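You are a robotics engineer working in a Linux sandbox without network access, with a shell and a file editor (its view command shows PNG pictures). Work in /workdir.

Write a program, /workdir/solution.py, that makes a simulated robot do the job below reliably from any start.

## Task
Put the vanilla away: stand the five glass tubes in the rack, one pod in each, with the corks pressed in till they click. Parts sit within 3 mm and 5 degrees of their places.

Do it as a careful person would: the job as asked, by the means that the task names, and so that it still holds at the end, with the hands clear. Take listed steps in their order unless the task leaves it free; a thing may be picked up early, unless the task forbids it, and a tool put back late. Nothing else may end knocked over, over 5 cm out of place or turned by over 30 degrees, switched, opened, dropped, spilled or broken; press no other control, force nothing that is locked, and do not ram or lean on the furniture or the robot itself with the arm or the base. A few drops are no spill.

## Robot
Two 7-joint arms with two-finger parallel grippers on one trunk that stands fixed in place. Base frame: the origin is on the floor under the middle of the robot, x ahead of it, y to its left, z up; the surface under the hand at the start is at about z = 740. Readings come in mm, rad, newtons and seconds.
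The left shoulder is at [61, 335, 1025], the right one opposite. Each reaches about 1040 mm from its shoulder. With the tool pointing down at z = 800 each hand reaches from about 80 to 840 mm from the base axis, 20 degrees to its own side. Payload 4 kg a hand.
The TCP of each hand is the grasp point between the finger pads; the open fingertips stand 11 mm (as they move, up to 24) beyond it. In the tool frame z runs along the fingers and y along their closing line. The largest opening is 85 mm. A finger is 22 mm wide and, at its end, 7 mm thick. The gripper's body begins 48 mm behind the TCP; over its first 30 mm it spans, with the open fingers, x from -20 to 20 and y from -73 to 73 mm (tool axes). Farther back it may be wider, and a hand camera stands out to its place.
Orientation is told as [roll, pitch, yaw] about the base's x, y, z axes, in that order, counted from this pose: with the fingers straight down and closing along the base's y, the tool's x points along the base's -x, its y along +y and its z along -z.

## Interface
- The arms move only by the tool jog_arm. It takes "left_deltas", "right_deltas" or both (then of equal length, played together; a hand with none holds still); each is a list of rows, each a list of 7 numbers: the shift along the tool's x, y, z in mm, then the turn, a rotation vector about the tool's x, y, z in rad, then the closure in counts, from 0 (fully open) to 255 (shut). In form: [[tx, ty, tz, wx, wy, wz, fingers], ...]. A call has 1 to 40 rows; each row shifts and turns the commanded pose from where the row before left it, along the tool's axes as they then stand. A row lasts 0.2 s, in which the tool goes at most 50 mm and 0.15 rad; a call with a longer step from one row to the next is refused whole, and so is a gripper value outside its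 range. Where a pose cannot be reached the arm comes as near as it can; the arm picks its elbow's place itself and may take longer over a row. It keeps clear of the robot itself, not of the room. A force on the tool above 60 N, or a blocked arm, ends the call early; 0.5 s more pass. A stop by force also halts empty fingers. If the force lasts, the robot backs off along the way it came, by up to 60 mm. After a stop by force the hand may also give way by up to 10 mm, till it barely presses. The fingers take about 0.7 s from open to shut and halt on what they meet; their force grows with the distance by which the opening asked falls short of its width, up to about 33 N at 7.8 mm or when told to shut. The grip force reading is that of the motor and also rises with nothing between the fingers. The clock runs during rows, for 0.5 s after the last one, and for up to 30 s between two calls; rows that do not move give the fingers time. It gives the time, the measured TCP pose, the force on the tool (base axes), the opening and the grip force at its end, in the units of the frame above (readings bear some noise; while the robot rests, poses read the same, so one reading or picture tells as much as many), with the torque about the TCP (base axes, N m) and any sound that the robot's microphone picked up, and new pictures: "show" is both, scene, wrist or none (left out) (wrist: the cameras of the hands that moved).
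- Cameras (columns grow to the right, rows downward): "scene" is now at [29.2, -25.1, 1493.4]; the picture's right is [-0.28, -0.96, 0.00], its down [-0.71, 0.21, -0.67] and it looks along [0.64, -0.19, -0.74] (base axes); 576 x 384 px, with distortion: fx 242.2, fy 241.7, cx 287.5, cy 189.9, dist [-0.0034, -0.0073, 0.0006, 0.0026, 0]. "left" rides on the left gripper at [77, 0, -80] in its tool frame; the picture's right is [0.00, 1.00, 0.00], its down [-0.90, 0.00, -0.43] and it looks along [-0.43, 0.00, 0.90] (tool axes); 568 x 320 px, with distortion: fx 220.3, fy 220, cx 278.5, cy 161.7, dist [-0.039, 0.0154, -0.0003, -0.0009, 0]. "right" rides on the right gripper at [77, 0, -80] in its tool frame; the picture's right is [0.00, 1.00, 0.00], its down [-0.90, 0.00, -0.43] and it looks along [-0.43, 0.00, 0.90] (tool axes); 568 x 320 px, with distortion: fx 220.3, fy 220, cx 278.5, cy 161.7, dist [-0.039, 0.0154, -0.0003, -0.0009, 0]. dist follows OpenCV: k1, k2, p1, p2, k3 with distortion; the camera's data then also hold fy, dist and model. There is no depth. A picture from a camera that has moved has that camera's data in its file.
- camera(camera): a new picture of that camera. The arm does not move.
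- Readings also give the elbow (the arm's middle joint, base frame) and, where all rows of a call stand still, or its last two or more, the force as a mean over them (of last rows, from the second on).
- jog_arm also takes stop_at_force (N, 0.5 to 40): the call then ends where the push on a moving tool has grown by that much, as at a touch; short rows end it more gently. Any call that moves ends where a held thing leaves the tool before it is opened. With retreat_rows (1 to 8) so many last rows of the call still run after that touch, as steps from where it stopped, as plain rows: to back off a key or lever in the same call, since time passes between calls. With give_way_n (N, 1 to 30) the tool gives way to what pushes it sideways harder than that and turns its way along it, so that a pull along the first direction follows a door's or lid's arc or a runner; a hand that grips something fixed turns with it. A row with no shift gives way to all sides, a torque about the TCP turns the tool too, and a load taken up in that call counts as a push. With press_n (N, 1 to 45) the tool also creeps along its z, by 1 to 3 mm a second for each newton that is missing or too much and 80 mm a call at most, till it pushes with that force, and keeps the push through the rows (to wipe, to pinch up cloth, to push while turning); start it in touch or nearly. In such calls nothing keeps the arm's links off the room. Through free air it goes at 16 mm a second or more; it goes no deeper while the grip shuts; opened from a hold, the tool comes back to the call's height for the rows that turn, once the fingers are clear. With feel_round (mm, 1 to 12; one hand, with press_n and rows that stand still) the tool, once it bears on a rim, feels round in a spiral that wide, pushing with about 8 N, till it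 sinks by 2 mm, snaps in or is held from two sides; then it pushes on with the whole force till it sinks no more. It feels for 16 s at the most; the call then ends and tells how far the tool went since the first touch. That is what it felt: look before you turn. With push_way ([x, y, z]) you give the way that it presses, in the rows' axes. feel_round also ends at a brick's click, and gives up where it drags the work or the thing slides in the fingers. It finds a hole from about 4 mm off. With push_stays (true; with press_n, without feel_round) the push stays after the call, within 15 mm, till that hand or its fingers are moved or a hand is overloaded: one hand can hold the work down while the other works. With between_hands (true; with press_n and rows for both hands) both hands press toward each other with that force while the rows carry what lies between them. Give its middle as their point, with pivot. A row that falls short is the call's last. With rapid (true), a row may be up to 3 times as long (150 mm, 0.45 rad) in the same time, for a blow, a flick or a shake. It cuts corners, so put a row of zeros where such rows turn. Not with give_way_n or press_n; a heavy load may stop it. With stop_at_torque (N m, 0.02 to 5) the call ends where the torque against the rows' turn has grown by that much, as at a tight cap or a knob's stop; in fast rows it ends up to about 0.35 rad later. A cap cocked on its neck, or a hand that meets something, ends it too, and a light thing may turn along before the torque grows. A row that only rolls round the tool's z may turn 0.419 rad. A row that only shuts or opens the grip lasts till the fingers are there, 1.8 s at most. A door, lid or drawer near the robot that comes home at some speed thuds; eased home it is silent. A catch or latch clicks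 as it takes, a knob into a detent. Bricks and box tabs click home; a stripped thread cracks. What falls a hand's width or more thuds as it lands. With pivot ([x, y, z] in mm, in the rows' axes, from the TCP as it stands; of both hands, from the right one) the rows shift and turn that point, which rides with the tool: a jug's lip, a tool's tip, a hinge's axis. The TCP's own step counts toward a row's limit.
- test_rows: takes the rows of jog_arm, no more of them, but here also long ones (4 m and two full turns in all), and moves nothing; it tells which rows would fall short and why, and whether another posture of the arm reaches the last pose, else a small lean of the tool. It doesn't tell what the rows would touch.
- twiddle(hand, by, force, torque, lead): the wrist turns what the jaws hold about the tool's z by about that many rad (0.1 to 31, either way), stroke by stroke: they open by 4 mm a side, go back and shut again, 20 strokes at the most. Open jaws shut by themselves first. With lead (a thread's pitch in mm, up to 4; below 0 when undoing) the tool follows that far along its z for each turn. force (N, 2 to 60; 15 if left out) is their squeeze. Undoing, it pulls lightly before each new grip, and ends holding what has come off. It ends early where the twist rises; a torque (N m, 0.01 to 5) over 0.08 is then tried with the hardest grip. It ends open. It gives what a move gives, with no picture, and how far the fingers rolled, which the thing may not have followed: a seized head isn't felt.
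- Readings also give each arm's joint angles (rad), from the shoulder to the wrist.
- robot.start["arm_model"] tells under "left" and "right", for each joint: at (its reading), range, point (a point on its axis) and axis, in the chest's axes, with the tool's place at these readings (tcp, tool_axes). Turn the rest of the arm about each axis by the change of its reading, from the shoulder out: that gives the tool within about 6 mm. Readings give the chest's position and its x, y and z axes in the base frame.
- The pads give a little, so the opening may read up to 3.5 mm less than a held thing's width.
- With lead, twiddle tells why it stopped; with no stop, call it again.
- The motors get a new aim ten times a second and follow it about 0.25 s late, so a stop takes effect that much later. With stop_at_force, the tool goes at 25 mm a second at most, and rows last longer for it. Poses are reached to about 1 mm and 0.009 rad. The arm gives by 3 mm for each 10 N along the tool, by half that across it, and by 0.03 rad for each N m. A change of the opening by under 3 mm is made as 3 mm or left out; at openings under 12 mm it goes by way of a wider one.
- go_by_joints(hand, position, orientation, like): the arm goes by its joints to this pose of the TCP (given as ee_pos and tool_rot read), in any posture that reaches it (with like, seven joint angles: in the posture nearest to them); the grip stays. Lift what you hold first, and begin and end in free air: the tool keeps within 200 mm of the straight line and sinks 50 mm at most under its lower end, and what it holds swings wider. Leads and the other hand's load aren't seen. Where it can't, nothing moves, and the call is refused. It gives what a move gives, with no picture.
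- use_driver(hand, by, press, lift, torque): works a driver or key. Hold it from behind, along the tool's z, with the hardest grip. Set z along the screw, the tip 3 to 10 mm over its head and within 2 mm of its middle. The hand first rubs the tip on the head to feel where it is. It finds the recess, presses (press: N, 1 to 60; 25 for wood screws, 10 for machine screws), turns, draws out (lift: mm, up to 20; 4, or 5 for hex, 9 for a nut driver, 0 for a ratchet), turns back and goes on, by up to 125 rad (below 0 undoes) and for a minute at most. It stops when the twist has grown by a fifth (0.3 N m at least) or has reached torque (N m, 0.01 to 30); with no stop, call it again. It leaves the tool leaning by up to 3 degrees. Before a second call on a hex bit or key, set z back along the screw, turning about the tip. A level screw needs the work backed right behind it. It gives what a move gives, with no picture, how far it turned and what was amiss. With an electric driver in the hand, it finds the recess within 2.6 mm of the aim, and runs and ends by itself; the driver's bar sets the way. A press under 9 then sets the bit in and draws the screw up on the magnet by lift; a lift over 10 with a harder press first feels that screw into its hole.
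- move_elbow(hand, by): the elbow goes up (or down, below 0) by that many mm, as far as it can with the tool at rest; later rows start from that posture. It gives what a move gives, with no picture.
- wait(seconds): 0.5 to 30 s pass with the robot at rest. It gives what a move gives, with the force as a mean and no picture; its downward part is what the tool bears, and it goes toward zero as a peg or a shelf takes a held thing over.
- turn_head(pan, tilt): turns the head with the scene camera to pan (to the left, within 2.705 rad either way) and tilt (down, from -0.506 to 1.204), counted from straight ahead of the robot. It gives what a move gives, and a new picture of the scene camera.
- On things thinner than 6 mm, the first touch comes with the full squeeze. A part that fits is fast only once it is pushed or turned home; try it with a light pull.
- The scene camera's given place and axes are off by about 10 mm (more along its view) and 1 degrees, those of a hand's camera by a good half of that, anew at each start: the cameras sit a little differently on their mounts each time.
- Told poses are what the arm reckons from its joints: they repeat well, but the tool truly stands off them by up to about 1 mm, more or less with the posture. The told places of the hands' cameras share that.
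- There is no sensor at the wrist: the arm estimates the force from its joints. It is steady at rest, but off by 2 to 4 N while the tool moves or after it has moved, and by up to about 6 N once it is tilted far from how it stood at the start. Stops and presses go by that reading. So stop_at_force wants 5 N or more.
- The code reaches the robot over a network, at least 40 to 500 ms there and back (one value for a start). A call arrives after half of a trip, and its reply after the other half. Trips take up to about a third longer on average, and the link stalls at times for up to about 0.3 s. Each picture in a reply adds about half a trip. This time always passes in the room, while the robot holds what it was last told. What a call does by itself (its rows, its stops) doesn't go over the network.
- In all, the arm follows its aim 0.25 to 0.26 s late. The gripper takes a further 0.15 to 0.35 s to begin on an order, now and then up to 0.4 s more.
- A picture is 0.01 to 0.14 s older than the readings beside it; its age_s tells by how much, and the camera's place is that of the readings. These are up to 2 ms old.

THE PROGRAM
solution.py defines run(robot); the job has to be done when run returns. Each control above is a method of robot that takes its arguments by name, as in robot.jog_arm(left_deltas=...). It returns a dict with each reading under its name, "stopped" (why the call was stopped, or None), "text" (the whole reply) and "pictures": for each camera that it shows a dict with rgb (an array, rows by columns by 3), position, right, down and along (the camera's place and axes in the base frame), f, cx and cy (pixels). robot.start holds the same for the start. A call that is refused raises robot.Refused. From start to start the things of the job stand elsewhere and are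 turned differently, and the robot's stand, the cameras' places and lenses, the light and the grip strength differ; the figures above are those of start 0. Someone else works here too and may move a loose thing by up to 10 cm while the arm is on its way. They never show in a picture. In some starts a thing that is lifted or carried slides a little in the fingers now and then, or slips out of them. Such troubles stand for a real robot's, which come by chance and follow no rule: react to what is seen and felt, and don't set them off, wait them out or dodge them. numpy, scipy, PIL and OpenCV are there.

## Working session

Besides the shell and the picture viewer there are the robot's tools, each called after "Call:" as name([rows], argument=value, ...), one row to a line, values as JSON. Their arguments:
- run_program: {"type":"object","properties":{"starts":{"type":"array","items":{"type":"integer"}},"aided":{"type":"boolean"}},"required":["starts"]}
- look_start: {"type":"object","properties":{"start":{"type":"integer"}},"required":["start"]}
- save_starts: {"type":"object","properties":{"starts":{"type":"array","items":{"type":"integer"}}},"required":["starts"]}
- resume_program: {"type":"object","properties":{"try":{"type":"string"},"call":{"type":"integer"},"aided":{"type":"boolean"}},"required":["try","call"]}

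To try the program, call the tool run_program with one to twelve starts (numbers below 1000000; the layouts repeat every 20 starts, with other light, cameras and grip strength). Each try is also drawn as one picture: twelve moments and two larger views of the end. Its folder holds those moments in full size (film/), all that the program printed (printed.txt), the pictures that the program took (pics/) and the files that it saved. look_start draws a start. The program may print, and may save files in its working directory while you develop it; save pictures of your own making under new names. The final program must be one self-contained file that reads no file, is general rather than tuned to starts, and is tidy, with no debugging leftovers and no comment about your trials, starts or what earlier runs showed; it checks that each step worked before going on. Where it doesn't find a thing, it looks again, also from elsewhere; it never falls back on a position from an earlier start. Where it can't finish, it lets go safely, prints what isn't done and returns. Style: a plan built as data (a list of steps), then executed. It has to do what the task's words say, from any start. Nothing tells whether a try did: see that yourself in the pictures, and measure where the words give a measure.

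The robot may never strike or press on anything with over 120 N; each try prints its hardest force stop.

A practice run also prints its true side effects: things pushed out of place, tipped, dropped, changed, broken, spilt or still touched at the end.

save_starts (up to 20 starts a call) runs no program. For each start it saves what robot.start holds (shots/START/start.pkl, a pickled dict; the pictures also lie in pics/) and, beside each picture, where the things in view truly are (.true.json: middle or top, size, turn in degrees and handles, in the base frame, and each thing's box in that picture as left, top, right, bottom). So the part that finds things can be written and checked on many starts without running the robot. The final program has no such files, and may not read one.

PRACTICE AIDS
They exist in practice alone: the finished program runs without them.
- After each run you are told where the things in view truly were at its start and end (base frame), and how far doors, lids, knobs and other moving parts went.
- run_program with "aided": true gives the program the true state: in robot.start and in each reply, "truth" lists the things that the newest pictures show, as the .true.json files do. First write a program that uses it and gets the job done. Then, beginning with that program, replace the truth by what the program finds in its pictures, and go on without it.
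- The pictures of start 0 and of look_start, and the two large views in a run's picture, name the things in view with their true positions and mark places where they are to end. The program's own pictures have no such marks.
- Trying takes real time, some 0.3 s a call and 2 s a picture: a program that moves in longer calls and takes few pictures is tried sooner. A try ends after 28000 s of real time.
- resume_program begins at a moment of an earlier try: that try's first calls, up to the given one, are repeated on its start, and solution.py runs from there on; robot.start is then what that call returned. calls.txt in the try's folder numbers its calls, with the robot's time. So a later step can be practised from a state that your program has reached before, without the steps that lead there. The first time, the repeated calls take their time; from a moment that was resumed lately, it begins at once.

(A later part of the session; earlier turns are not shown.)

Call:
run_program(starts=[42,43,44,45,46,48,49,52,56,57,59,47], aided=true)

```text
start 42: the program ran to its end; ended at 855 s after 584 calls; force stops 0; side effects: none; picture: runs/012_start42/film.png
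truly, at the start (base frame, mm): tube rack middle [623.0, 46.0, 784.0], turned -100.0 degrees; glass tube middle [638.0, 472.0, 766.0], turned -91.0 degrees; whole vanilla pod middle [663.0, -163.0, 764.0], turned -90.0 degrees; glass tube middle [637.0, 416.0, 766.0], turned -91.0 degrees; whole vanilla pod middle [663.0, -211.0, 764.0], turned -90.0 degrees; glass tube middle [635.0, 360.0, 766.0], turned -91.0 degrees; whole vanilla pod middle [663.0, -259.0, 764.0], turned -90.0 degrees; glass tube middle [634.0, 304.0, 766.0], turned -91.0 degrees; whole vanilla pod middle [663.0, -307.0, 764.0], turned -90.0 degrees; glass tube middle [633.0, 248.0, 766.0], turned -91.0 degrees; whole vanilla pod middle [663.0, -355.0, 764.0], turned -90.0 degrees; cork stopper middle [447.0, -80.0, 753.0], turned 31.0 degrees; cork stopper middle [736.0, -31.0, 753.0], turned -101.0 degrees; cork stopper middle [522.0, -179.0, 763.0], turned 44.0 degrees; cork stopper middle [477.0, -428.0, 753.0], turned 106.0 degrees; cork stopper middle [494.0, -380.0, 763.0], turned 166.0 degrees
truly, at the end (base frame, mm): tube rack middle [619.0, 47.0, 784.0], turned -96.0 degrees; glass tube middle [630.0, 143.0, 838.0], turned -143.0 degrees; whole vanilla pod middle [616.0, -5.0, 829.0], turned -52.0 degrees; glass tube middle [608.0, -49.0, 838.0], turned -141.0 degrees; whole vanilla pod middle [611.0, -51.0, 829.0], turned -57.0 degrees; glass tube middle [619.0, 47.0, 838.0], turned -135.0 degrees; whole vanilla pod middle [618.0, 44.0, 829.0], turned -50.0 degrees; glass tube middle [624.0, 95.0, 838.0], turned -141.0 degrees; whole vanilla pod middle [632.0, 140.0, 829.0], turned -54.0 degrees; glass tube middle [614.0, -1.0, 838.0], turned -142.0 degrees; whole vanilla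 pod middle [624.0, 91.0, 829.0], turned -51.0 degrees; cork stopper middle [624.0, 95.0, 920.0], turned 70.0 degrees; cork stopper middle [630.0, 143.0, 920.0], turned -152.0 degrees; cork stopper middle [608.0, -49.0, 920.0], turned 83.0 degrees; cork stopper middle [619.0, 47.0, 920.0], turned 143.0 degrees; cork stopper middle [614.0, -1.0, 920.0], turned -155.0 degrees
All five tubes are filled and corked.
calls 584 time 854.6 cpu 102

start 43: the program ran to its end; ended at 1249 s after 656 calls; force stops 0; side effects: none; picture: runs/012_start43/film.png
truly, at the start (base frame, mm): tube rack middle [594.0, -46.0, 784.0], turned -94.0 degrees; glass tube middle [597.0, 377.0, 766.0], turned -84.0 degrees; whole vanilla pod middle [675.0, -240.0, 764.0], turned -87.0 degrees; glass tube middle [603.0, 321.0, 766.0], turned -84.0 degrees; whole vanilla pod middle [678.0, -288.0, 764.0], turned -87.0 degrees; glass tube middle [609.0, 266.0, 766.0], turned -84.0 degrees; whole vanilla pod middle [680.0, -336.0, 764.0], turned -87.0 degrees; glass tube middle [615.0, 210.0, 766.0], turned -84.0 degrees; whole vanilla pod middle [683.0, -384.0, 764.0], turned -87.0 degrees; glass tube middle [621.0, 154.0, 766.0], turned -84.0 degrees; whole vanilla pod middle [686.0, -432.0, 764.0], turned -87.0 degrees; cork stopper middle [499.0, -381.0, 753.0], turned -143.0 degrees; cork stopper middle [483.0, -101.0, 753.0], turned -119.0 degrees; cork stopper middle [640.0, -510.0, 753.0], turned 128.0 degrees; cork stopper middle [720.0, -119.0, 753.0], turned -95.0 degrees; cork stopper middle [433.0, -209.0, 753.0], turned -144.0 degrees
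truly, at the end (base frame, mm): tube rack middle [593.0, -45.0, 784.0], turned -94.0 degrees; glass tube middle [600.0, 51.0, 838.0], turned -141.0 degrees; whole vanilla pod middle [588.0, -144.0, 829.0], turned -64.0 degrees; glass tube middle [592.0, -45.0, 838.0], turned -128.0 degrees; whole vanilla pod middle [589.0, -98.0, 829.0], turned -49.0 degrees; glass tube middle [589.0, -93.0, 838.0], turned -140.0 degrees; whole vanilla pod middle [593.0, -50.0, 829.0], turned -48.0 degrees; glass tube middle [597.0, 3.0, 838.0], turned -141.0 degrees; whole vanilla pod middle [600.0, 47.0, 829.0], turned -53.0 degrees; glass tube middle [586.0, -141.0, 838.0], turned -140.0 degrees; whole vanilla pod middle [600.0, 0.0, 829.0], turned -50.0 degrees; cork stopper middle [586.0, -141.0, 920.0], turned -106.0 degrees; cork stopper middle [589.0, -93.0, 920.0], turned -80.0 degrees; cork stopper middle [592.0, -45.0, 920.0], turned -19.0 degrees; cork stopper middle [600.0, 51.0, 920.0], turned -59.0 degrees; cork stopper middle [597.0, 3.0, 920.0], turned -106.0 degrees
   [call 477] set a cork in tube 3: the cork slipped out of the right hand
   [call 540] set a cork in tube 3: the cork had to be set down to be taken anew
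All five tubes are filled and corked.
calls 656 time 1249.1 cpu 131

start 44: the program ran to its end; ended at 837 s after 588 calls; force stops 0; side effects: none; picture: runs/012_start44/film.png
truly, at the start (base frame, mm): tube rack middle [612.0, 72.0, 784.0], turned -96.0 degrees; glass tube middle [608.0, 482.0, 766.0], turned -90.0 degrees; whole vanilla pod middle [685.0, -158.0, 764.0], turned -100.0 degrees; glass tube middle [608.0, 426.0, 766.0], turned -90.0 degrees; whole vanilla pod middle [677.0, -206.0, 764.0], turned -100.0 degrees; glass tube middle [608.0, 370.0, 766.0], turned -90.0 degrees; whole vanilla pod middle [669.0, -253.0, 764.0], turned -100.0 degrees; glass tube middle [608.0, 314.0, 766.0], turned -90.0 degrees; whole vanilla pod middle [661.0, -300.0, 764.0], turned -100.0 degrees; glass tube middle [608.0, 258.0, 766.0], turned -90.0 degrees; whole vanilla pod middle [653.0, -348.0, 764.0], turned -100.0 degrees; cork stopper middle [549.0, -301.0, 763.0], turned 115.0 degrees; cork stopper middle [428.0, -399.0, 753.0], turned -173.0 degrees; cork stopper middle [584.0, -389.0, 753.0], turned 153.0 degrees; cork stopper middle [450.0, 14.0, 753.0], turned -85.0 degrees; cork stopper middle [654.0, -104.0, 753.0], turned 4.0 degrees
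truly, at the end (base frame, mm): tube rack middle [612.0, 72.0, 784.0], turned -96.0 degrees; glass tube middle [622.0, 169.0, 838.0], turned -141.0 degrees; whole vanilla pod middle [602.0, -27.0, 829.0], turned -37.0 degrees; glass tube middle [607.0, 25.0, 838.0], turned -140.0 degrees; whole vanilla pod middle [620.0, 117.0, 829.0], turned -51.0 degrees; glass tube middle [613.0, 73.0, 838.0], turned -140.0 degrees; whole vanilla pod middle [625.0, 165.0, 829.0], turned -52.0 degrees; glass tube middle [617.0, 121.0, 838.0], turned -141.0 degrees; whole vanilla pod middle [616.0, 69.0, 829.0], turned -52.0 degrees; glass tube middle [602.0, -23.0, 838.0], turned -139.0 degrees; whole vanilla pod middle [607.0, 21.0, 829.0], turned -53.0 degrees; cork stopper middle [602.0, -23.0, 920.0], turned 155.0 degrees; cork stopper middle [613.0, 73.0, 920.0], turned -134.0 degrees; cork stopper middle [607.0, 25.0, 920.0], turned -83.0 degrees; cork stopper middle [617.0, 121.0, 920.0], turned -136.0 degrees; cork stopper middle [622.0, 169.0, 920.0], turned -62.0 degrees
All five tubes are filled and corked.
calls 587 time 836.9 cpu 105

start 45: the program ran to its end; ended at 1121 s after 626 calls; force stops 0; side effects: none; picture: runs/012_start45/film.png
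truly, at the start (base frame, mm): tube rack middle [648.0, 60.0, 784.0], turned -90.0 degrees; glass tube middle [664.0, 481.0, 766.0], turned -79.0 degrees; whole vanilla pod middle [698.0, -150.0, 764.0], turned -90.0 degrees; glass tube middle [675.0, 426.0, 766.0], turned -79.0 degrees; whole vanilla pod middle [698.0, -198.0, 764.0], turned -90.0 degrees; glass tube middle [685.0, 371.0, 766.0], turned -79.0 degrees; whole vanilla pod middle [698.0, -246.0, 764.0], turned -90.0 degrees; glass tube middle [695.0, 316.0, 766.0], turned -79.0 degrees; whole vanilla pod middle [698.0, -294.0, 764.0], turned -90.0 degrees; glass tube middle [706.0, 261.0, 766.0], turned -79.0 degrees; whole vanilla pod middle [698.0, -342.0, 764.0], turned -90.0 degrees; cork stopper middle [587.0, -413.0, 753.0], turned -96.0 degrees; cork stopper middle [635.0, -410.0, 753.0], turned -124.0 degrees; cork stopper middle [549.0, -294.0, 763.0], turned 78.0 degrees; cork stopper middle [720.0, -104.0, 753.0], turned -73.0 degrees; cork stopper middle [758.0, -410.0, 753.0], turned -45.0 degrees
truly, at the end (base frame, mm): tube rack middle [648.0, 62.0, 784.0], turned -89.0 degrees; glass tube middle [647.0, 158.0, 838.0], turned -142.0 degrees; whole vanilla pod middle [651.0, -36.0, 828.0], turned -42.0 degrees; glass tube middle [648.0, 63.0, 838.0], turned -132.0 degrees; whole vanilla pod middle [652.0, 60.0, 829.0], turned -46.0 degrees; glass tube middle [649.0, -34.0, 838.0], turned -140.0 degrees; whole vanilla pod middle [651.0, 11.0, 829.0], turned -44.0 degrees; glass tube middle [648.0, 111.0, 838.0], turned -134.0 degrees; whole vanilla pod middle [652.0, 109.0, 829.0], turned -43.0 degrees; glass tube middle [649.0, 15.0, 838.0], turned -131.0 degrees; whole vanilla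 pod middle [646.0, 154.0, 829.0], turned -46.0 degrees; cork stopper middle [648.0, 63.0, 920.0], turned -50.0 degrees; cork stopper middle [648.0, 111.0, 920.0], turned -70.0 degrees; cork stopper middle [649.0, -34.0, 920.0], turned 124.0 degrees; cork stopper middle [649.0, 15.0, 920.0], turned -118.0 degrees; cork stopper middle [647.0, 158.0, 920.0], turned 1.0 degrees
   [call 508] set a cork in tube 4: the cork is not where it was seen
All five tubes are filled and corked.
calls 625 time 1120.7 cpu 128

start 46: the program ran to its end; ended at 1111 s after 759 calls; force stops 0; side effects: none; picture: runs/012_start46/film.png
truly, at the start (base frame, mm): tube rack middle [622.0, -42.0, 784.0], turned -101.0 degrees; glass tube middle [590.0, 377.0, 766.0], turned -82.0 degrees; whole vanilla pod middle [642.0, -240.0, 764.0], turned -92.0 degrees; glass tube middle [598.0, 322.0, 766.0], turned -82.0 degrees; whole vanilla pod middle [640.0, -288.0, 764.0], turned -92.0 degrees; glass tube middle [605.0, 266.0, 766.0], turned -82.0 degrees; whole vanilla pod middle [639.0, -336.0, 764.0], turned -92.0 degrees; glass tube middle [613.0, 211.0, 766.0], turned -82.0 degrees; whole vanilla pod middle [637.0, -384.0, 764.0], turned -92.0 degrees; glass tube middle [620.0, 155.0, 766.0], turned -82.0 degrees; whole vanilla pod middle [636.0, -432.0, 764.0], turned -92.0 degrees; cork stopper middle [517.0, 50.0, 753.0], turned -54.0 degrees; cork stopper middle [493.0, -223.0, 763.0], turned -78.0 degrees; cork stopper middle [457.0, -374.0, 753.0], turned -6.0 degrees; cork stopper middle [525.0, -506.0, 753.0], turned -128.0 degrees; cork stopper middle [702.0, -513.0, 753.0], turned 36.0 degrees
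truly, at the end (base frame, mm): tube rack middle [622.0, -42.0, 784.0], turned -101.0 degrees; glass tube middle [613.0, -88.0, 838.0], turned -150.0 degrees; whole vanilla pod middle [621.0, -45.0, 829.0], turned -57.0 degrees; glass tube middle [622.0, -41.0, 838.0], turned -149.0 degrees; whole vanilla pod middle [634.0, 5.0, 829.0], turned -45.0 degrees; glass tube middle [632.0, 6.0, 838.0], turned -148.0 degrees; whole vanilla pod middle [611.0, -93.0, 829.0], turned -56.0 degrees; glass tube middle [641.0, 53.0, 838.0], turned -147.0 degrees; whole vanilla pod middle [641.0, 48.0, 829.0], turned -55.0 degrees; glass tube middle [604.0, -137.0, 838.0], turned -155.0 degrees; whole vanilla pod middle [606.0, -138.0, 828.0], turned -65.0 degrees; cork stopper middle [622.0, -41.0, 920.0], turned -111.0 degrees; cork stopper middle [604.0, -137.0, 920.0], turned -45.0 degrees; cork stopper middle [613.0, -88.0, 920.0], turned 26.0 degrees; cork stopper middle [641.0, 53.0, 920.0], turned -93.0 degrees; cork stopper middle [632.0, 6.0, 920.0], turned 70.0 degrees
   [call 57] find the rack and the parts: the rack was not found
   [call 115] find the rack and the parts: the rack was not found
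   [call 187] find the rack and the parts: the two cameras disagree about the rack
All five tubes are filled and corked.
calls 759 time 1110.6 cpu 124

start 48: the program ran to its end; ended at 905 s after 613 calls; force stops 0; side effects: none; picture: runs/012_start48/film.png
truly, at the start (base frame, mm): tube rack middle [601.0, -38.0, 784.0], turned -95.0 degrees; glass tube middle [592.0, 383.0, 766.0], turned -89.0 degrees; whole vanilla pod middle [632.0, -258.0, 764.0], turned -93.0 degrees; glass tube middle [594.0, 327.0, 766.0], turned -89.0 degrees; whole vanilla pod middle [629.0, -306.0, 764.0], turned -93.0 degrees; glass tube middle [595.0, 271.0, 766.0], turned -89.0 degrees; whole vanilla pod middle [627.0, -354.0, 764.0], turned -93.0 degrees; glass tube middle [596.0, 215.0, 766.0], turned -89.0 degrees; whole vanilla pod middle [625.0, -402.0, 764.0], turned -93.0 degrees; glass tube middle [598.0, 159.0, 766.0], turned -89.0 degrees; whole vanilla pod middle [623.0, -449.0, 764.0], turned -93.0 degrees; cork stopper middle [481.0, -487.0, 753.0], turned -38.0 degrees; cork stopper middle [425.0, -44.0, 753.0], turned 22.0 degrees; cork stopper middle [694.0, -187.0, 753.0], turned -84.0 degrees; cork stopper middle [473.0, -233.0, 763.0], turned 78.0 degrees; cork stopper middle [414.0, -170.0, 753.0], turned -104.0 degrees
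truly, at the end (base frame, mm): tube rack middle [601.0, -38.0, 784.0], turned -95.0 degrees; glass tube middle [609.0, 59.0, 838.0], turned -138.0 degrees; whole vanilla pod middle [613.0, 55.0, 829.0], turned -50.0 degrees; glass tube middle [596.0, -85.0, 838.0], turned -142.0 degrees; whole vanilla pod middle [608.0, 9.0, 829.0], turned -44.0 degrees; glass tube middle [605.0, 11.0, 838.0], turned -140.0 degrees; whole vanilla pod middle [593.0, -137.0, 829.0], turned -75.0 degrees; glass tube middle [601.0, -37.0, 838.0], turned -139.0 degrees; whole vanilla pod middle [602.0, -39.0, 829.0], turned -35.0 degrees; glass tube middle [592.0, -133.0, 838.0], turned -149.0 degrees; whole vanilla pod middle [598.0, -87.0, 829.0], turned -62.0 degrees; cork stopper middle [592.0, -133.0, 920.0], turned -86.0 degrees; cork stopper middle [610.0, 59.0, 920.0], turned 58.0 degrees; cork stopper middle [605.0, 11.0, 920.0], turned -44.0 degrees; cork stopper middle [596.0, -85.0, 920.0], turned 118.0 degrees; cork stopper middle [601.0, -37.0, 920.0], turned -64.0 degrees
   [call 498] set a cork in tube 4: the cork has been moved
All five tubes are filled and corked.
calls 613 time 904.7 cpu 126

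start 49: the program ran to its end; ended at 838 s after 564 calls; force stops 0; side effects: none; picture: runs/012_start49/film.png
truly, at the start (base frame, mm): tube rack middle [606.0, 5.0, 784.0], turned -89.0 degrees; glass tube middle [654.0, 437.0, 766.0], turned -95.0 degrees; whole vanilla pod middle [648.0, -200.0, 764.0], turned -90.0 degrees; glass tube middle [649.0, 381.0, 766.0], turned -95.0 degrees; whole vanilla pod middle [648.0, -248.0, 764.0], turned -90.0 degrees; glass tube middle [644.0, 325.0, 766.0], turned -95.0 degrees; whole vanilla pod middle [648.0, -296.0, 764.0], turned -90.0 degrees; glass tube middle [639.0, 270.0, 766.0], turned -95.0 degrees; whole vanilla pod middle [648.0, -344.0, 764.0], turned -90.0 degrees; glass tube middle [634.0, 214.0, 766.0], turned -95.0 degrees; whole vanilla pod middle [648.0, -392.0, 764.0], turned -90.0 degrees; cork stopper middle [466.0, -375.0, 753.0], turned -31.0 degrees; cork stopper middle [453.0, -293.0, 753.0], turned 171.0 degrees; cork stopper middle [671.0, -468.0, 753.0], turned -124.0 degrees; cork stopper middle [517.0, -134.0, 753.0], turned 2.0 degrees; cork stopper middle [589.0, -166.0, 763.0], turned -18.0 degrees
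truly, at the end (base frame, mm): tube rack middle [606.0, 5.0, 784.0], turned -89.0 degrees; glass tube middle [606.0, 6.0, 838.0], turned -134.0 degrees; whole vanilla pod middle [608.0, -95.0, 829.0], turned -51.0 degrees; glass tube middle [608.0, -91.0, 838.0], turned -139.0 degrees; whole vanilla pod middle [608.0, -46.0, 829.0], turned -44.0 degrees; glass tube middle [606.0, -42.0, 838.0], turned -132.0 degrees; whole vanilla pod middle [608.0, 2.0, 829.0], turned -44.0 degrees; glass tube middle [604.0, 101.0, 838.0], turned -134.0 degrees; whole vanilla pod middle [605.0, 49.0, 829.0], turned -43.0 degrees; glass tube middle [605.0, 54.0, 838.0], turned -132.0 degrees; whole vanilla pod middle [605.0, 98.0, 829.0], turned -46.0 degrees; cork stopper middle [606.0, -42.0, 920.0], turned 13.0 degrees; cork stopper middle [606.0, 6.0, 920.0], turned -144.0 degrees; cork stopper middle [604.0, 101.0, 920.0], turned -79.0 degrees; cork stopper middle [605.0, 54.0, 920.0], turned -12.0 degrees; cork stopper middle [608.0, -91.0, 920.0], turned -92.0 degrees
All five tubes are filled and corked.
calls 564 time 838.1 cpu 104

start 52: the program ran to its end; ended at 934 s after 578 calls; force stops 0; side effects: none; picture: runs/012_start52/film.png
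truly, at the start (base frame, mm): tube rack middle [540.0, -38.0, 784.0], turned -93.0 degrees; glass tube middle [619.0, 387.0, 766.0], turned -102.0 degrees; whole vanilla pod middle [604.0, -256.0, 764.0], turned -77.0 degrees; glass tube middle [607.0, 333.0, 766.0], turned -102.0 degrees; whole vanilla pod middle [615.0, -303.0, 764.0], turned -77.0 degrees; glass tube middle [595.0, 278.0, 766.0], turned -102.0 degrees; whole vanilla pod middle [625.0, -350.0, 764.0], turned -77.0 degrees; glass tube middle [583.0, 223.0, 766.0], turned -102.0 degrees; whole vanilla pod middle [636.0, -396.0, 764.0], turned -77.0 degrees; glass tube middle [572.0, 168.0, 766.0], turned -102.0 degrees; whole vanilla pod middle [647.0, -443.0, 764.0], turned -77.0 degrees; cork stopper middle [475.0, -363.0, 763.0], turned -116.0 degrees; cork stopper middle [655.0, -111.0, 753.0], turned -93.0 degrees; cork stopper middle [426.0, -302.0, 753.0], turned 37.0 degrees; cork stopper middle [486.0, -308.0, 763.0], turned -19.0 degrees; cork stopper middle [549.0, -517.0, 753.0], turned -151.0 degrees
truly, at the end (base frame, mm): tube rack middle [540.0, -34.0, 784.0], turned -95.0 degrees; glass tube middle [535.0, -82.0, 838.0], turned -139.0 degrees; whole vanilla pod middle [539.0, -35.0, 828.0], turned -84.0 degrees; glass tube middle [532.0, -129.0, 838.0], turned -143.0 degrees; whole vanilla pod middle [532.0, -134.0, 829.0], turned -45.0 degrees; glass tube middle [544.0, 15.0, 838.0], turned -138.0 degrees; whole vanilla pod middle [538.0, -83.0, 829.0], turned -35.0 degrees; glass tube middle [547.0, 62.0, 838.0], turned -139.0 degrees; whole vanilla pod middle [546.0, 11.0, 829.0], turned -34.0 degrees; glass tube middle [539.0, -34.0, 838.0], turned -120.0 degrees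; whole vanilla pod middle [547.0, 58.0, 829.0], turned -48.0 degrees; cork stopper middle [535.0, -82.0, 920.0], turned -76.0 degrees; cork stopper middle [544.0, 15.0, 920.0], turned -53.0 degrees; cork stopper middle [539.0, -34.0, 920.0], turned 76.0 degrees; cork stopper middle [532.0, -129.0, 920.0], turned 22.0 degrees; cork stopper middle [547.0, 62.0, 920.0], turned 163.0 degrees
All five tubes are filled and corked.
calls 578 time 933.7 cpu 99

start 56: the program ran to its end; ended at 1114 s after 630 calls; force stops 0; side effects: none; picture: runs/012_start56/film.png
truly, at the start (base frame, mm): tube rack middle [657.0, 58.0, 784.0], turned -98.0 degrees; glass tube middle [662.0, 477.0, 766.0], turned -84.0 degrees; whole vanilla pod middle [721.0, -146.0, 764.0], turned -92.0 degrees; glass tube middle [668.0, 422.0, 766.0], turned -84.0 degrees; whole vanilla pod middle [719.0, -194.0, 764.0], turned -92.0 degrees; glass tube middle [673.0, 366.0, 766.0], turned -84.0 degrees; whole vanilla pod middle [717.0, -242.0, 764.0], turned -92.0 degrees; glass tube middle [679.0, 310.0, 766.0], turned -84.0 degrees; whole vanilla pod middle [715.0, -290.0, 764.0], turned -92.0 degrees; glass tube middle [684.0, 254.0, 766.0], turned -84.0 degrees; whole vanilla pod middle [714.0, -338.0, 764.0], turned -92.0 degrees; cork stopper middle [499.0, 117.0, 753.0], turned -168.0 degrees; cork stopper middle [491.0, -69.0, 753.0], turned 95.0 degrees; cork stopper middle [464.0, -300.0, 753.0], turned 177.0 degrees; cork stopper middle [607.0, -142.0, 763.0], turned 119.0 degrees; cork stopper middle [625.0, -403.0, 753.0], turned 102.0 degrees
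truly, at the end (base frame, mm): tube rack middle [657.0, 58.0, 784.0], turned -98.0 degrees; glass tube middle [671.0, 154.0, 838.0], turned -142.0 degrees; whole vanilla pod middle [642.0, -41.0, 829.0], turned -52.0 degrees; glass tube middle [651.0, 11.0, 838.0], turned -144.0 degrees; whole vanilla pod middle [652.0, 9.0, 829.0], turned -68.0 degrees; glass tube middle [643.0, -36.0, 838.0], turned -146.0 degrees; whole vanilla pod middle [658.0, 60.0, 829.0], turned -53.0 degrees; glass tube middle [664.0, 107.0, 838.0], turned -147.0 degrees; whole vanilla pod middle [671.0, 150.0, 829.0], turned -53.0 degrees; glass tube middle [658.0, 59.0, 838.0], turned -143.0 degrees; whole vanilla pod middle [663.0, 102.0, 829.0], turned -55.0 degrees; cork stopper middle [664.0, 107.0, 920.0], turned 140.0 degrees; cork stopper middle [671.0, 154.0, 920.0], turned 132.0 degrees; cork stopper middle [658.0, 59.0, 920.0], turned -147.0 degrees; cork stopper middle [643.0, -36.0, 920.0], turned 157.0 degrees; cork stopper middle [651.0, 11.0, 920.0], turned 139.0 degrees
   [call 438] set a cork in tube 2: the cork has been moved
All five tubes are filled and corked.
calls 630 time 1114.1 cpu 126

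start 57: the program ran to its end; ended at 1189 s after 791 calls; force stops 0; side effects: none; picture: runs/012_start57/film.png
truly, at the start (base frame, mm): tube rack middle [547.0, -53.0, 784.0], turned -87.0 degrees; glass tube middle [602.0, 379.0, 766.0], turned -95.0 degrees; whole vanilla pod middle [598.0, -250.0, 764.0], turned -90.0 degrees; glass tube middle [597.0, 323.0, 766.0], turned -95.0 degrees; whole vanilla pod middle [598.0, -298.0, 764.0], turned -90.0 degrees; glass tube middle [592.0, 267.0, 766.0], turned -95.0 degrees; whole vanilla pod middle [598.0, -346.0, 764.0], turned -90.0 degrees; glass tube middle [587.0, 211.0, 766.0], turned -95.0 degrees; whole vanilla pod middle [598.0, -394.0, 764.0], turned -90.0 degrees; glass tube middle [581.0, 156.0, 766.0], turned -95.0 degrees; whole vanilla pod middle [598.0, -442.0, 764.0], turned -90.0 degrees; cork stopper middle [498.0, -391.0, 763.0], turned -134.0 degrees; cork stopper middle [438.0, -117.0, 753.0], turned 77.0 degrees; cork stopper middle [738.0, -415.0, 753.0], turned -89.0 degrees; cork stopper middle [474.0, -498.0, 753.0], turned -135.0 degrees; cork stopper middle [366.0, -436.0, 753.0], turned -153.0 degrees
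truly, at the end (base frame, mm): tube rack middle [543.0, -53.0, 784.0], turned -90.0 degrees; glass tube middle [543.0, -54.0, 838.0], turned -134.0 degrees; whole vanilla pod middle [544.0, -151.0, 829.0], turned -2.0 degrees; glass tube middle [543.0, -150.0, 838.0], turned -144.0 degrees; whole vanilla pod middle [547.0, -56.0, 829.0], turned -82.0 degrees; glass tube middle [543.0, 42.0, 838.0], turned -144.0 degrees; whole vanilla pod middle [546.0, -11.0, 829.0], turned -81.0 degrees; glass tube middle [544.0, -6.0, 838.0], turned -145.0 degrees; whole vanilla pod middle [546.0, -104.0, 829.0], turned -39.0 degrees; glass tube middle [542.0, -101.0, 838.0], turned -124.0 degrees; whole vanilla pod middle [543.0, 38.0, 829.0], turned -47.0 degrees; cork stopper middle [543.0, -150.0, 920.0], turned -89.0 degrees; cork stopper middle [544.0, -6.0, 920.0], turned 123.0 degrees; cork stopper middle [543.0, 42.0, 920.0], turned 36.0 degrees; cork stopper middle [543.0, -54.0, 920.0], turned 170.0 degrees; cork stopper middle [542.0, -101.0, 920.0], turned -129.0 degrees
   [call 104] stand a tube in hole 2: the left arm does not reach its pose
   [call 114] stand a tube in hole 2: the left arm does not reach its pose
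   [call 124] stand a tube in hole 2: the left arm does not reach its pose
   [call 134] stand a tube in hole 2: the left arm does not reach its pose
   [call 218] stand a tube in hole 3: the left arm does not reach its pose
   [call 232] stand a tube in hole 3: the left arm does not reach its pose
   [call 248] stand a tube in hole 3: the left arm does not reach its pose
   [call 262] stand a tube in hole 3: the left arm does not reach its pose
   [call 598] set a cork in tube 2: the cork had to be set down to be taken anew
   [call 605] set a cork in tube 2: the cork is not where it was seen
All five tubes are filled and corked.
calls 791 time 1189.4 cpu 225

start 59: the program ran to its end; ended at 1136 s after 674 calls; force stops 0; side effects: none; picture: runs/012_start59/film.png
truly, at the start (base frame, mm): tube rack middle [553.0, -94.0, 784.0], turned -85.0 degrees; glass tube middle [556.0, 318.0, 766.0], turned -94.0 degrees; whole vanilla pod middle [598.0, -300.0, 764.0], turned -90.0 degrees; glass tube middle [552.0, 262.0, 766.0], turned -94.0 degrees; whole vanilla pod middle [598.0, -348.0, 764.0], turned -90.0 degrees; glass tube middle [548.0, 206.0, 766.0], turned -94.0 degrees; whole vanilla pod middle [598.0, -396.0, 764.0], turned -90.0 degrees; glass tube middle [544.0, 150.0, 766.0], turned -94.0 degrees; whole vanilla pod middle [598.0, -444.0, 764.0], turned -90.0 degrees; glass tube middle [540.0, 94.0, 766.0], turned -94.0 degrees; whole vanilla pod middle [598.0, -492.0, 764.0], turned -90.0 degrees; cork stopper middle [642.0, -44.0, 753.0], turned -14.0 degrees; cork stopper middle [688.0, -251.0, 753.0], turned -150.0 degrees; cork stopper middle [665.0, -159.0, 753.0], turned -33.0 degrees; cork stopper middle [536.0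, -546.0, 753.0], turned 45.0 degrees; cork stopper middle [432.0, -244.0, 753.0], turned -94.0 degrees
truly, at the end (base frame, mm): tube rack middle [553.0, -94.0, 784.0], turned -85.0 degrees; glass tube middle [548.0, -46.0, 838.0], turned -130.0 degrees; whole vanilla pod middle [559.0, -144.0, 829.0], turned -58.0 degrees; glass tube middle [552.0, -93.0, 838.0], turned -134.0 degrees; whole vanilla pod middle [564.0, -193.0, 829.0], turned -35.0 degrees; glass tube middle [561.0, -189.0, 838.0], turned -133.0 degrees; whole vanilla pod middle [550.0, -47.0, 828.0], turned -51.0 degrees; glass tube middle [557.0, -141.0, 838.0], turned -131.0 degrees; whole vanilla pod middle [555.0, -97.0, 829.0], turned -40.0 degrees; glass tube middle [544.0, 2.0, 838.0], turned -131.0 degrees; whole vanilla pod middle [544.0, -2.0, 829.0], turned -39.0 degrees; cork stopper middle [561.0, -189.0, 920.0], turned 6.0 degrees; cork stopper middle [544.0, 2.0, 920.0], turned 153.0 degrees; cork stopper middle [548.0, -46.0, 920.0], turned 17.0 degrees; cork stopper middle [552.0, -93.0, 920.0], turned 5.0 degrees; cork stopper middle [557.0, -141.0, 920.0], turned 15.0 degrees
   [call 540] set a cork in tube 5: the cork has been moved
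   [call 589] set a cork in tube 5: the cork is not where it was seen
All five tubes are filled and corked.
calls 674 time 1135.5 cpu 155

start 47: the program ran to its end; ended at 858 s after 577 calls; force stops 0; side effects: none; picture: runs/012_start47/film.png
truly, at the start (base frame, mm): tube rack middle [550.0, 49.0, 784.0], turned -104.0 degrees; glass tube middle [571.0, 473.0, 766.0], turned -94.0 degrees; whole vanilla pod middle [598.0, -150.0, 764.0], turned -90.0 degrees; glass tube middle [567.0, 417.0, 766.0], turned -94.0 degrees; whole vanilla pod middle [598.0, -198.0, 764.0], turned -90.0 degrees; glass tube middle [563.0, 361.0, 766.0], turned -94.0 degrees; whole vanilla pod middle [598.0, -246.0, 764.0], turned -90.0 degrees; glass tube middle [558.0, 305.0, 766.0], turned -94.0 degrees; whole vanilla pod middle [598.0, -294.0, 764.0], turned -90.0 degrees; glass tube middle [554.0, 250.0, 766.0], turned -94.0 degrees; whole vanilla pod middle [598.0, -342.0, 764.0], turned -90.0 degrees; cork stopper middle [433.0, -87.0, 753.0], turned -6.0 degrees; cork stopper middle [463.0, -413.0, 753.0], turned 157.0 degrees; cork stopper middle [417.0, 37.0, 753.0], turned -123.0 degrees; cork stopper middle [539.0, -409.0, 753.0], turned -27.0 degrees; cork stopper middle [386.0, -229.0, 753.0], turned 14.0 degrees
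truly, at the end (base frame, mm): tube rack middle [542.0, 46.0, 784.0], turned -107.0 degrees; glass tube middle [556.0, 93.0, 838.0], turned -162.0 degrees; whole vanilla pod middle [570.0, 134.0, 829.0], turned -61.0 degrees; glass tube middle [514.0, -46.0, 838.0], turned -154.0 degrees; whole vanilla pod middle [541.0, 43.0, 829.0], turned -62.0 degrees; glass tube middle [527.0, 1.0, 838.0], turned -165.0 degrees; whole vanilla pod middle [511.0, -48.0, 829.0], turned -89.0 degrees; glass tube middle [570.0, 139.0, 838.0], turned -148.0 degrees; whole vanilla pod middle [525.0, -1.0, 829.0], turned -86.0 degrees; glass tube middle [542.0, 47.0, 838.0], turned -161.0 degrees; whole vanilla pod middle [555.0, 89.0, 829.0], turned -62.0 degrees; cork stopper middle [514.0, -46.0, 920.0], turned -38.0 degrees; cork stopper middle [527.0, 1.0, 920.0], turned 172.0 degrees; cork stopper middle [556.0, 93.0, 920.0], turned 174.0 degrees; cork stopper middle [542.0, 46.0, 920.0], turned 1.0 degrees; cork stopper middle [570.0, 139.0, 920.0], turned 40.0 degrees
   [call 167] stand a tube in hole 4: the left arm does not reach its pose
   [call 177] stand a tube in hole 4: the left arm does not reach its pose
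All five tubes are filled and corked.
calls 577 time 857.5 cpu 104
```

```bash
cd /workdir; echo ==57; awk '/^STEP stand a tube in hole 2/{f=1} /^STEP stand a tube in hole 4/{f=0} f' runs/012_start57/log.txt | grep -E "lineup|insert|TROUBLE|RACK|HELD|ROUND|FEEL" | grep -v PIC | cut -c1-150 | head -90
```

```text
==57
TROUBLE Setback the left arm does not reach its pose
TROUBLE Setback the left arm does not reach its pose
TROUBLE Setback the left arm does not reach its pose
TROUBLE Setback the left arm does not reach its pose
FEEL closeon  drop 28.0 left -0.3
  191 340.4 jog l lineup 19 [535.3, -92.3, 971.6] w 23.6 F [1.2, -5.3, 2.2] [0.68, 0.93, -0.22, 2.23, -0.22, -1.62, 0.18]  
  192 341.2 jog l lineup 1 [533.9, -93.0, 955.0] w 23.6 F [1.4, -3.4, 0.1] [0.68, 0.98, -0.22, 2.22, -0.21, -1.66, 0.17]  
  196 347.3 jog l lineup 1 [534.1, -92.8, 955.1] w 23.6 F [1.4, -3.2, 1.1] [0.68, 0.98, -0.22, 2.22, -0.21, -1.66, 0.17]  
RACK err [ 0.3 -0.3] 0.2
HELD tube kept prior err [-0.3  0.3  0.4] 0.2deg foot [-0.5  0.4  0.4] (tilt 0)
  198 348.6 jog l lineup 2 [534.0, -93.0, 955.0] w 23.6 F [0.3, -2.4, 0.6] [0.69, 0.98, -0.22, 2.22, -0.22, -1.66, 0.17]  
  199 349.6 jog l lineup 2 [535.2, -92.4, 954.9] w 23.6 F [0.1, -2.4, 1.4] [0.69, 0.98, -0.22, 2.22, -0.22, -1.67, 0.17]  
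  200 351.8 jog l insert 10 [534.0, -92.1, 927.4] w 23.6 F [0.2, -4.5, 1.9] [0.7, 1.07, -0.2, 2.19, -0.2, -1.74, 0.16] stopped in row 4 (left hand): t
FEEL insert tube drop 98.0 left 70.5
  201 372.7 jog l insert 2 [530.9, -92.2, 862.1] w 23.6 F [3.9, -10.6, 9.3] [0.71, 1.26, -0.15, 2.12, -0.13, -1.86, 0.1]  
ROUND tube sank 65.3
  202 374.3 jog l insert 1 [530.9, -92.2, 862.1] w 31.6 F [-0.1, -3.4, 2.3] [0.71, 1.26, -0.15, 2.12, -0.13, -1.86, 0.1]  
  203 375.3 jog l insert 2 [484.7, -55.6, 865.2] w 31.6 F [0.3, -3.9, 0.5] [0.72, 1.29, -0.16, 2.3, -0.16, -2.05, 0.09]  
FEEL closeon  drop 28.0 left 0.2
TROUBLE Setback the left arm does not reach its pose
FEEL closeon  drop 28.0 left -0.5
TROUBLE Setback the left arm does not reach its pose
FEEL closeon  drop 28.0 left -0.8
TROUBLE Setback the left arm does not reach its pose
FEEL closeon  drop 28.0 left -0.1
TROUBLE Setback the left arm does not reach its pose
FEEL closeon  drop 28.0 left -0.2
  316 535.0 jog l lineup 19 [531.1, -44.3, 970.6] w 23.6 F [1.0, -4.2, -0.1] [0.49, 0.96, -0.31, 2.35, -0.05, -1.73, 0.24]  
  317 535.8 jog l lineup 1 [531.4, -44.9, 954.6] w 23.6 F [-0.1, -4.1, 2.0] [0.5, 1.01, -0.3, 2.34, -0.04, -1.77, 0.24]  
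  321 541.8 jog l lineup 1 [531.4, -44.7, 955.0] w 23.6 F [2.0, -4.5, 1.9] [0.5, 1.0, -0.3, 2.34, -0.04, -1.76, 0.24]  
RACK err [-0.1 -0.3] -0.3
HELD tube kept prior err [-0.1  0.   0.7] 0.1deg foot [-0.2 -0.1  0.7] (tilt 0)
  323 543.2 jog l lineup 2 [531.4, -44.7, 955.0] w 23.6 F [2.0, -4.5, 2.0] [0.5, 1.0, -0.3, 2.34, -0.04, -1.76, 0.24]  
  324 547.9 jog l insert 10 [531.4, -45.2, 863.5] w 23.6 F [0.4, -4.4, 2.6] [0.53, 1.28, -0.23, 2.23, 0.02, -1.93, 0.23] stopped in row 10 (left hand)
FEEL insert tube drop 98.0 left 6.5
  325 549.1 jog l insert 1 [531.3, -45.2, 863.3] w 31.3 F [0.5, -4.0, 2.2] [0.53, 1.28, -0.23, 2.23, 0.02, -1.93, 0.23]  
  326 550.7 jog l insert 2 [486.3, -12.6, 873.0] w 31.3 F [0.6, -5.3, 0.8] [0.18, 1.52, -0.66, 2.39, 0.35, -2.05, 0.86]  
```

```bash
cd /workdir && echo ==46; grep -E "^CAL|TROUBLE" runs/012_start46/log.txt; grep -h "^CAL" runs/012_*/log.txt runs/011_*/log.txt | cut -c1-110; for r in 42 47 52; do echo == $r; grep -E "^STEP|^RACK|^ROUND" runs/012_start$r/log.txt | head -24 | cut -c1-60 | tr '\n' ';'; done
```

```text
==46
CAL [-1.77, -8.72, 0.01, -0.39, -0.91, 1.93] 0.14 err [13.2  3.2] -1.7 4
TROUBLE Lost the rack was not found
CAL [2.24, 10.52, 11.74, 1.47, -0.15, 2.89] 0.12 err [-189.3 -200.7] 9.8 4
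TROUBLE Lost the rack was not found
CAL [-9.13, -3.06, 4.02, -0.54, -0.31, 2.91] 0.24 err [5.7 2.3] -2.4 4
CAL [2.72, 4.61, -5.38, 0.03, 0.29, -0.23] 0.49 err [0.  0.2] -0.4 4
TROUBLE Lost the two cameras disagree about the rack
CAL [-10.89, 4.88, 6.68, 0.03, 0.17, 0.94] 0.46 err [0.4 0.2] -0.3 4
CAL [2.71, 4.66, -5.42, 0.06, 0.32, -0.17] 0.50 err [0.1 0.1] -0.4 4
CAL [1.67, -4.39, 11.3, -0.27, 0.47, 0.16] 0.50 err [-0.2 -0.3] 0.6 4
CAL [-2.42, 2.63, 6.58, -0.22, -0.02, 0.33] 0.49 err [0.3 0.7] 0.5 4
CAL [5.47, 3.73, 8.2, -0.22, 0.33, -0.34] 0.47 err [0.2 1.6] -0.1 4
CAL [-2.57, 2.71, 8.74, 0.08, -0.3, 0.46] 0.42 err [-0.   0.1] -0.4 4
CAL [8.19, 0.4, 8.04, 0.7, 0.49, 0.01] 0.44 err [-0.2 -0.4] 0.3 4
CAL [-1.99, -2.79, -0.22, 0.96, 0.03, 0.59] 0.46 err [-0.1  0.5] 0.0 4
CAL [-2.55, 1.87, -0.8, 0.74, 0.24, -0.36] 0.50 err [-0.  1.] 0.2 4
CAL [-3.81, -0.82, -6.37, -0.06, -0.29, 0.07] 0.50 err [-0.3  0.6] 0.0 4
CAL [-1.77, -8.72, 0.01, -0.39, -0.91, 1.93] 0.14 err [13.2  3.2] -1.7 4
CAL [2.24, 10.52, 11.74, 1.47, -0.15, 2.89] 0.12 err [-189.3 -200.7] 9.8 4
CAL [-9.13, -3.06, 4.02, -0.54, -0.31, 2.91] 0.24 err [5.7 2.3] -2.4 4
CAL [2.72, 4.61, -5.38, 0.03, 0.29, -0.23] 0.49 err [0.  0.2] -0.4 4
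CAL [-10.89, 4.88, 6.68, 0.03, 0.17, 0.94] 0.46 err [0.4 0.2] -0.3 4
CAL [2.71, 4.66, -5.42, 0.06, 0.32, -0.17] 0.50 err [0.1 0.1] -0.4 4
CAL [1.55, 7.58, -2.35, 0.03, 0.42, -0.42] 0.52 err [0.5 0.2] -0.2 3
CAL [-6.59, -0.26, -3.69, 0.01, -0.04, -0.2] 0.51 err [-0.1 -1.1] -0.4 3
CAL [10.42, -0.64, -0.4, -0.04, 0.46, 0.18] 0.50 err [-0.2  0.2] 0.0 4
CAL [-2.7, 1.12, 9.2, 0.54, 0.34, 0.36] 0.51 err [-0.2 -0.1] -0.2 4
CAL [-1.16, 0.64, -8.45, 0.28, 0.49, 0.17] 0.45 err [-0.2  0.3] -0.1 4
CAL [-1.58, 6.74, 0.8, 0.5, -0.43, -0.22] 0.46 err [-0.1 -0.7] -0.2 4
CAL [-8.71, 1.33, 0.94, 0.22, 0.36, -0.19] 0.53 err [ 0.1 -0.6] 0.0 3
CAL [1.26, 4.81, 6.26, -0.16, -0.87, -0.23] 0.54 err [0.4 0.3] -0.1 3
CAL [-2.97, 5.55, -8.35, 0.36, 0.25, 0.44] 0.48 err [1.2 0.9] 0.2 4
CAL [0.9, -0.64, -8.92, 0.07, 0.6, -0.6] 0.50 err [0.3 0.6] -0.0 4
CAL [1.98, -3.23, -2.22, -0.65, 0.08, -0.29] 0.51 err [0.1 0. ] -0.3 3
CAL [5.49, -0.34, 4.92, -0.07, -0.56, -0.74] 0.44 err [ 0.2 -0.3] -0.2 3
CAL [4.23, 1.36, 8.51, 0.29, -0.06, 0.1] 0.47 err [ 0.1 -1. ] 0.1 4
CAL [-0.51, -1.66, -10.79, 0.01, 0.1, 0.16] 0.49 err [-0.5  0.2] 0.1 3
CAL [-1.18, -3.18, 6.58, 0.38, 0.55, -0.08] 0.42 err [-0.   0.4] 0.2 4
CAL [-3.85, 6.87, -9.46, 0.07, 0.51, 0.87] 0.51 err [0.3 0. ] 0.1 4
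CAL [-3.57, -0.17, -2.71, 0.67, 0.23, -0.32] 0.51 err [-0.2  0.4] 0.3 3
CAL [1.98, -0.64, -2.0, -0.02, -0.12, -0.14] 0.51 err [-0.8  0.7] 0.1 3
CAL [4.54, -5.33, -0.8, -0.13, 0.57, -0.85] 0.47 err [ 0.3 -0.1] -0.0 3
CAL [3.68, 6.05, -1.86, 0.24, 0.43, 0.13] 0.54 err [ 1.1 -0.3] -0.5 3
CAL [-3.07, 1.48, -1.56, -0.53, -0.93, 0.24] 0.55 err [ 0.8 -0.7] -0.4 3
CAL [0.6, -2.92, 0.37, -0.1, 0.28, -0.11] 0.49 err [-0.6  0.5] -0.5 3
CAL [-2.37, 3.54, -3.98, -0.11, -0.6, -0.26] 0.49 err [ 0.  -0.3] 0.2 3
CAL [-2.17, 3.8, -1.95, -0.18, 0.31, -0.06] 0.48 err [ 0. -0.] 0.2 3
CAL [-3.29, 0.79, 3.05, -0.38, 0.22, -0.3] 0.50 err [ 0.  -0.1] 0.2 4
CAL [-4.74, -5.03, 0.42, 0.78, -0.17, 0.37] 0.49 err [0.6 0.2] -0.0 4
CAL [-0.44, -6.31, 13.63, -0.21, 0.41, 0.11] 0.54 err [0.5 0.2] 0.4 4
CAL [-2.4, -2.4, 2.54, -0.25, 0.43, -0.34] 0.52 err [0.5 0.9] 0.2 4
CAL [1.88, 3.09, 0.06, 0.31, -0.21, 0.12] 0.52 err [ 0.3 -1.2] 0.5 4
CAL [-1.92, -1.36, 0.72, 0.14, -0.76, -0.14] 0.53 err [ 0.2 -0.7] 0.3 4
CAL [1.15, 2.87, -10.59, -0.15, 0.18, 0.11] 0.48 err [0.3 0.2] 0.0 4
CAL [2.64, 4.14, -5.9, 0.29, 0.05, 0.16] 0.46 err [-0.6  0.2] 0.1 4
CAL [-0.63, -1.31, 5.54, 0.55, 0.44, -0.23] 0.47 err [ 0.1 -1.3] -0.2 3
CAL [6.91, 3.46, 6.55, -0.03, 0.15, -0.07] 0.51 err [ 1.  -1.2] -0.3 3
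CAL [-5.33, -0.12, 6.42, 0.24, -0.52, -0.06] 0.42 err [-0.1  0.3] 0.2 4
CAL [0.56, -0.47, -7.93, 0.01, 0.59, -0.05] 0.49 err [-1.1 -0.3] 0.2 4
CAL [-5.08, 2.71, -5.23, 0.45, -0.12, 0.41] 0.49 err [ 0.3 -0. ] 0.2 4
CAL [-1.87, 5.77, -2.7, 0.38, 0.6, -0.67] 0.52 err [-0.2  0. ] 0.1 3
== 42
STEP find the rack and the parts cpu 0;STEP stand a tube in hole 1 cpu 58;RACK err [0.3 0.8] 0.6;ROUND tube sank 66.4;STEP stand a tube in hole 2 cpu 61;RACK err [0.8 0.8] 0.1;STEP stand a tube in hole 3 cpu 64;RACK err [0.7 0.5] 0.1;ROUND tube sank 66.5;STEP stand a tube in hole 4 cpu 66;RACK err [ 0.3 -0.8] -0.6;STEP stand a tube in hole 5 cpu 69;RACK err [ 0.2 -0.6] -0.4;STEP put a pod in tube 5 cpu 72;RACK err [-0.3 -1. ] -0.3;STEP put a pod in tube 4 cpu 76;RACK err [-0.8 -1.1] -0.3;STEP put a pod in tube 3 cpu 79;RACK err [-0.9 -0.9] -0.3;STEP put a pod in tube 2 cpu 83;RACK err [-1.2 -0.8] -0.3;STEP put a pod in tube 1 cpu 87;RACK err [-1.2 -0.7] -0.3;STEP set a cork in tube 1 cpu 90;== 47
STEP find the rack and the parts cpu 0;STEP stand a tube in hole 1 cpu 55;RACK err [-0.1 -0.5] -0.3;STEP stand a tube in hole 2 cpu 58;RACK err [-0.1 -0.3] -0.3;ROUND tube sank 66.0;STEP stand a tube in hole 3 cpu 60;RACK err [ 1.  -1.1] 1.9;RACK err [ 0.2 -1.1] 1.2;ROUND tube sank 66.6;STEP stand a tube in hole 4 cpu 64;RACK err [-0.9 -0.3] 0.0;STEP stand a tube in hole 5 cpu 69;RACK err [-0.8 -0.6] 0.0;STEP put a pod in tube 5 cpu 72;RACK err [-0.9  0.2] -0.0;STEP put a pod in tube 4 cpu 77;RACK err [-0.8  0.6] -0.0;STEP put a pod in tube 3 cpu 80;RACK err [-0.8  0.9] -0.1;STEP put a pod in tube 2 cpu 85;RACK err [-0.7  1. ] -0.1;STEP put a pod in tube 1 cpu 88;RACK err [-0.6  1.1] -0.1;== 52
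STEP find the rack and the parts cpu 0;STEP stand a tube in hole 1 cpu 53;RACK err [-0.4  0.1] 0.1;STEP stand a tube in hole 2 cpu 56;RACK err [-0.2  0.1] 0.1;STEP stand a tube in hole 3 cpu 59;RACK err [ 0.  -0.1] 0.1;ROUND tube sank 65.5;STEP stand a tube in hole 4 cpu 61;RACK err [ 2.7 -0. ] 1.9;STEP stand a tube in hole 5 cpu 64;RACK err [ 2.3 -0.1] 1.7;STEP put a pod in tube 5 cpu 67;RACK err [ 1.8 -0.4] 1.1;STEP put a pod in tube 4 cpu 71;RACK err [ 1.3 -0.8] 0.7;STEP put a pod in tube 3 cpu 74;RACK err [ 1. -1.] 0.6;STEP put a pod in tube 2 cpu 78;RACK err [ 0.8 -1.3] 0.5;RACK err [ 0.7 -1.3] 0.4;STEP put a pod in tube 1 cpu 82;RACK err [ 0.5 -1.3] 0.4;RACK err [ 0.5 -1.3] 0.4;
```

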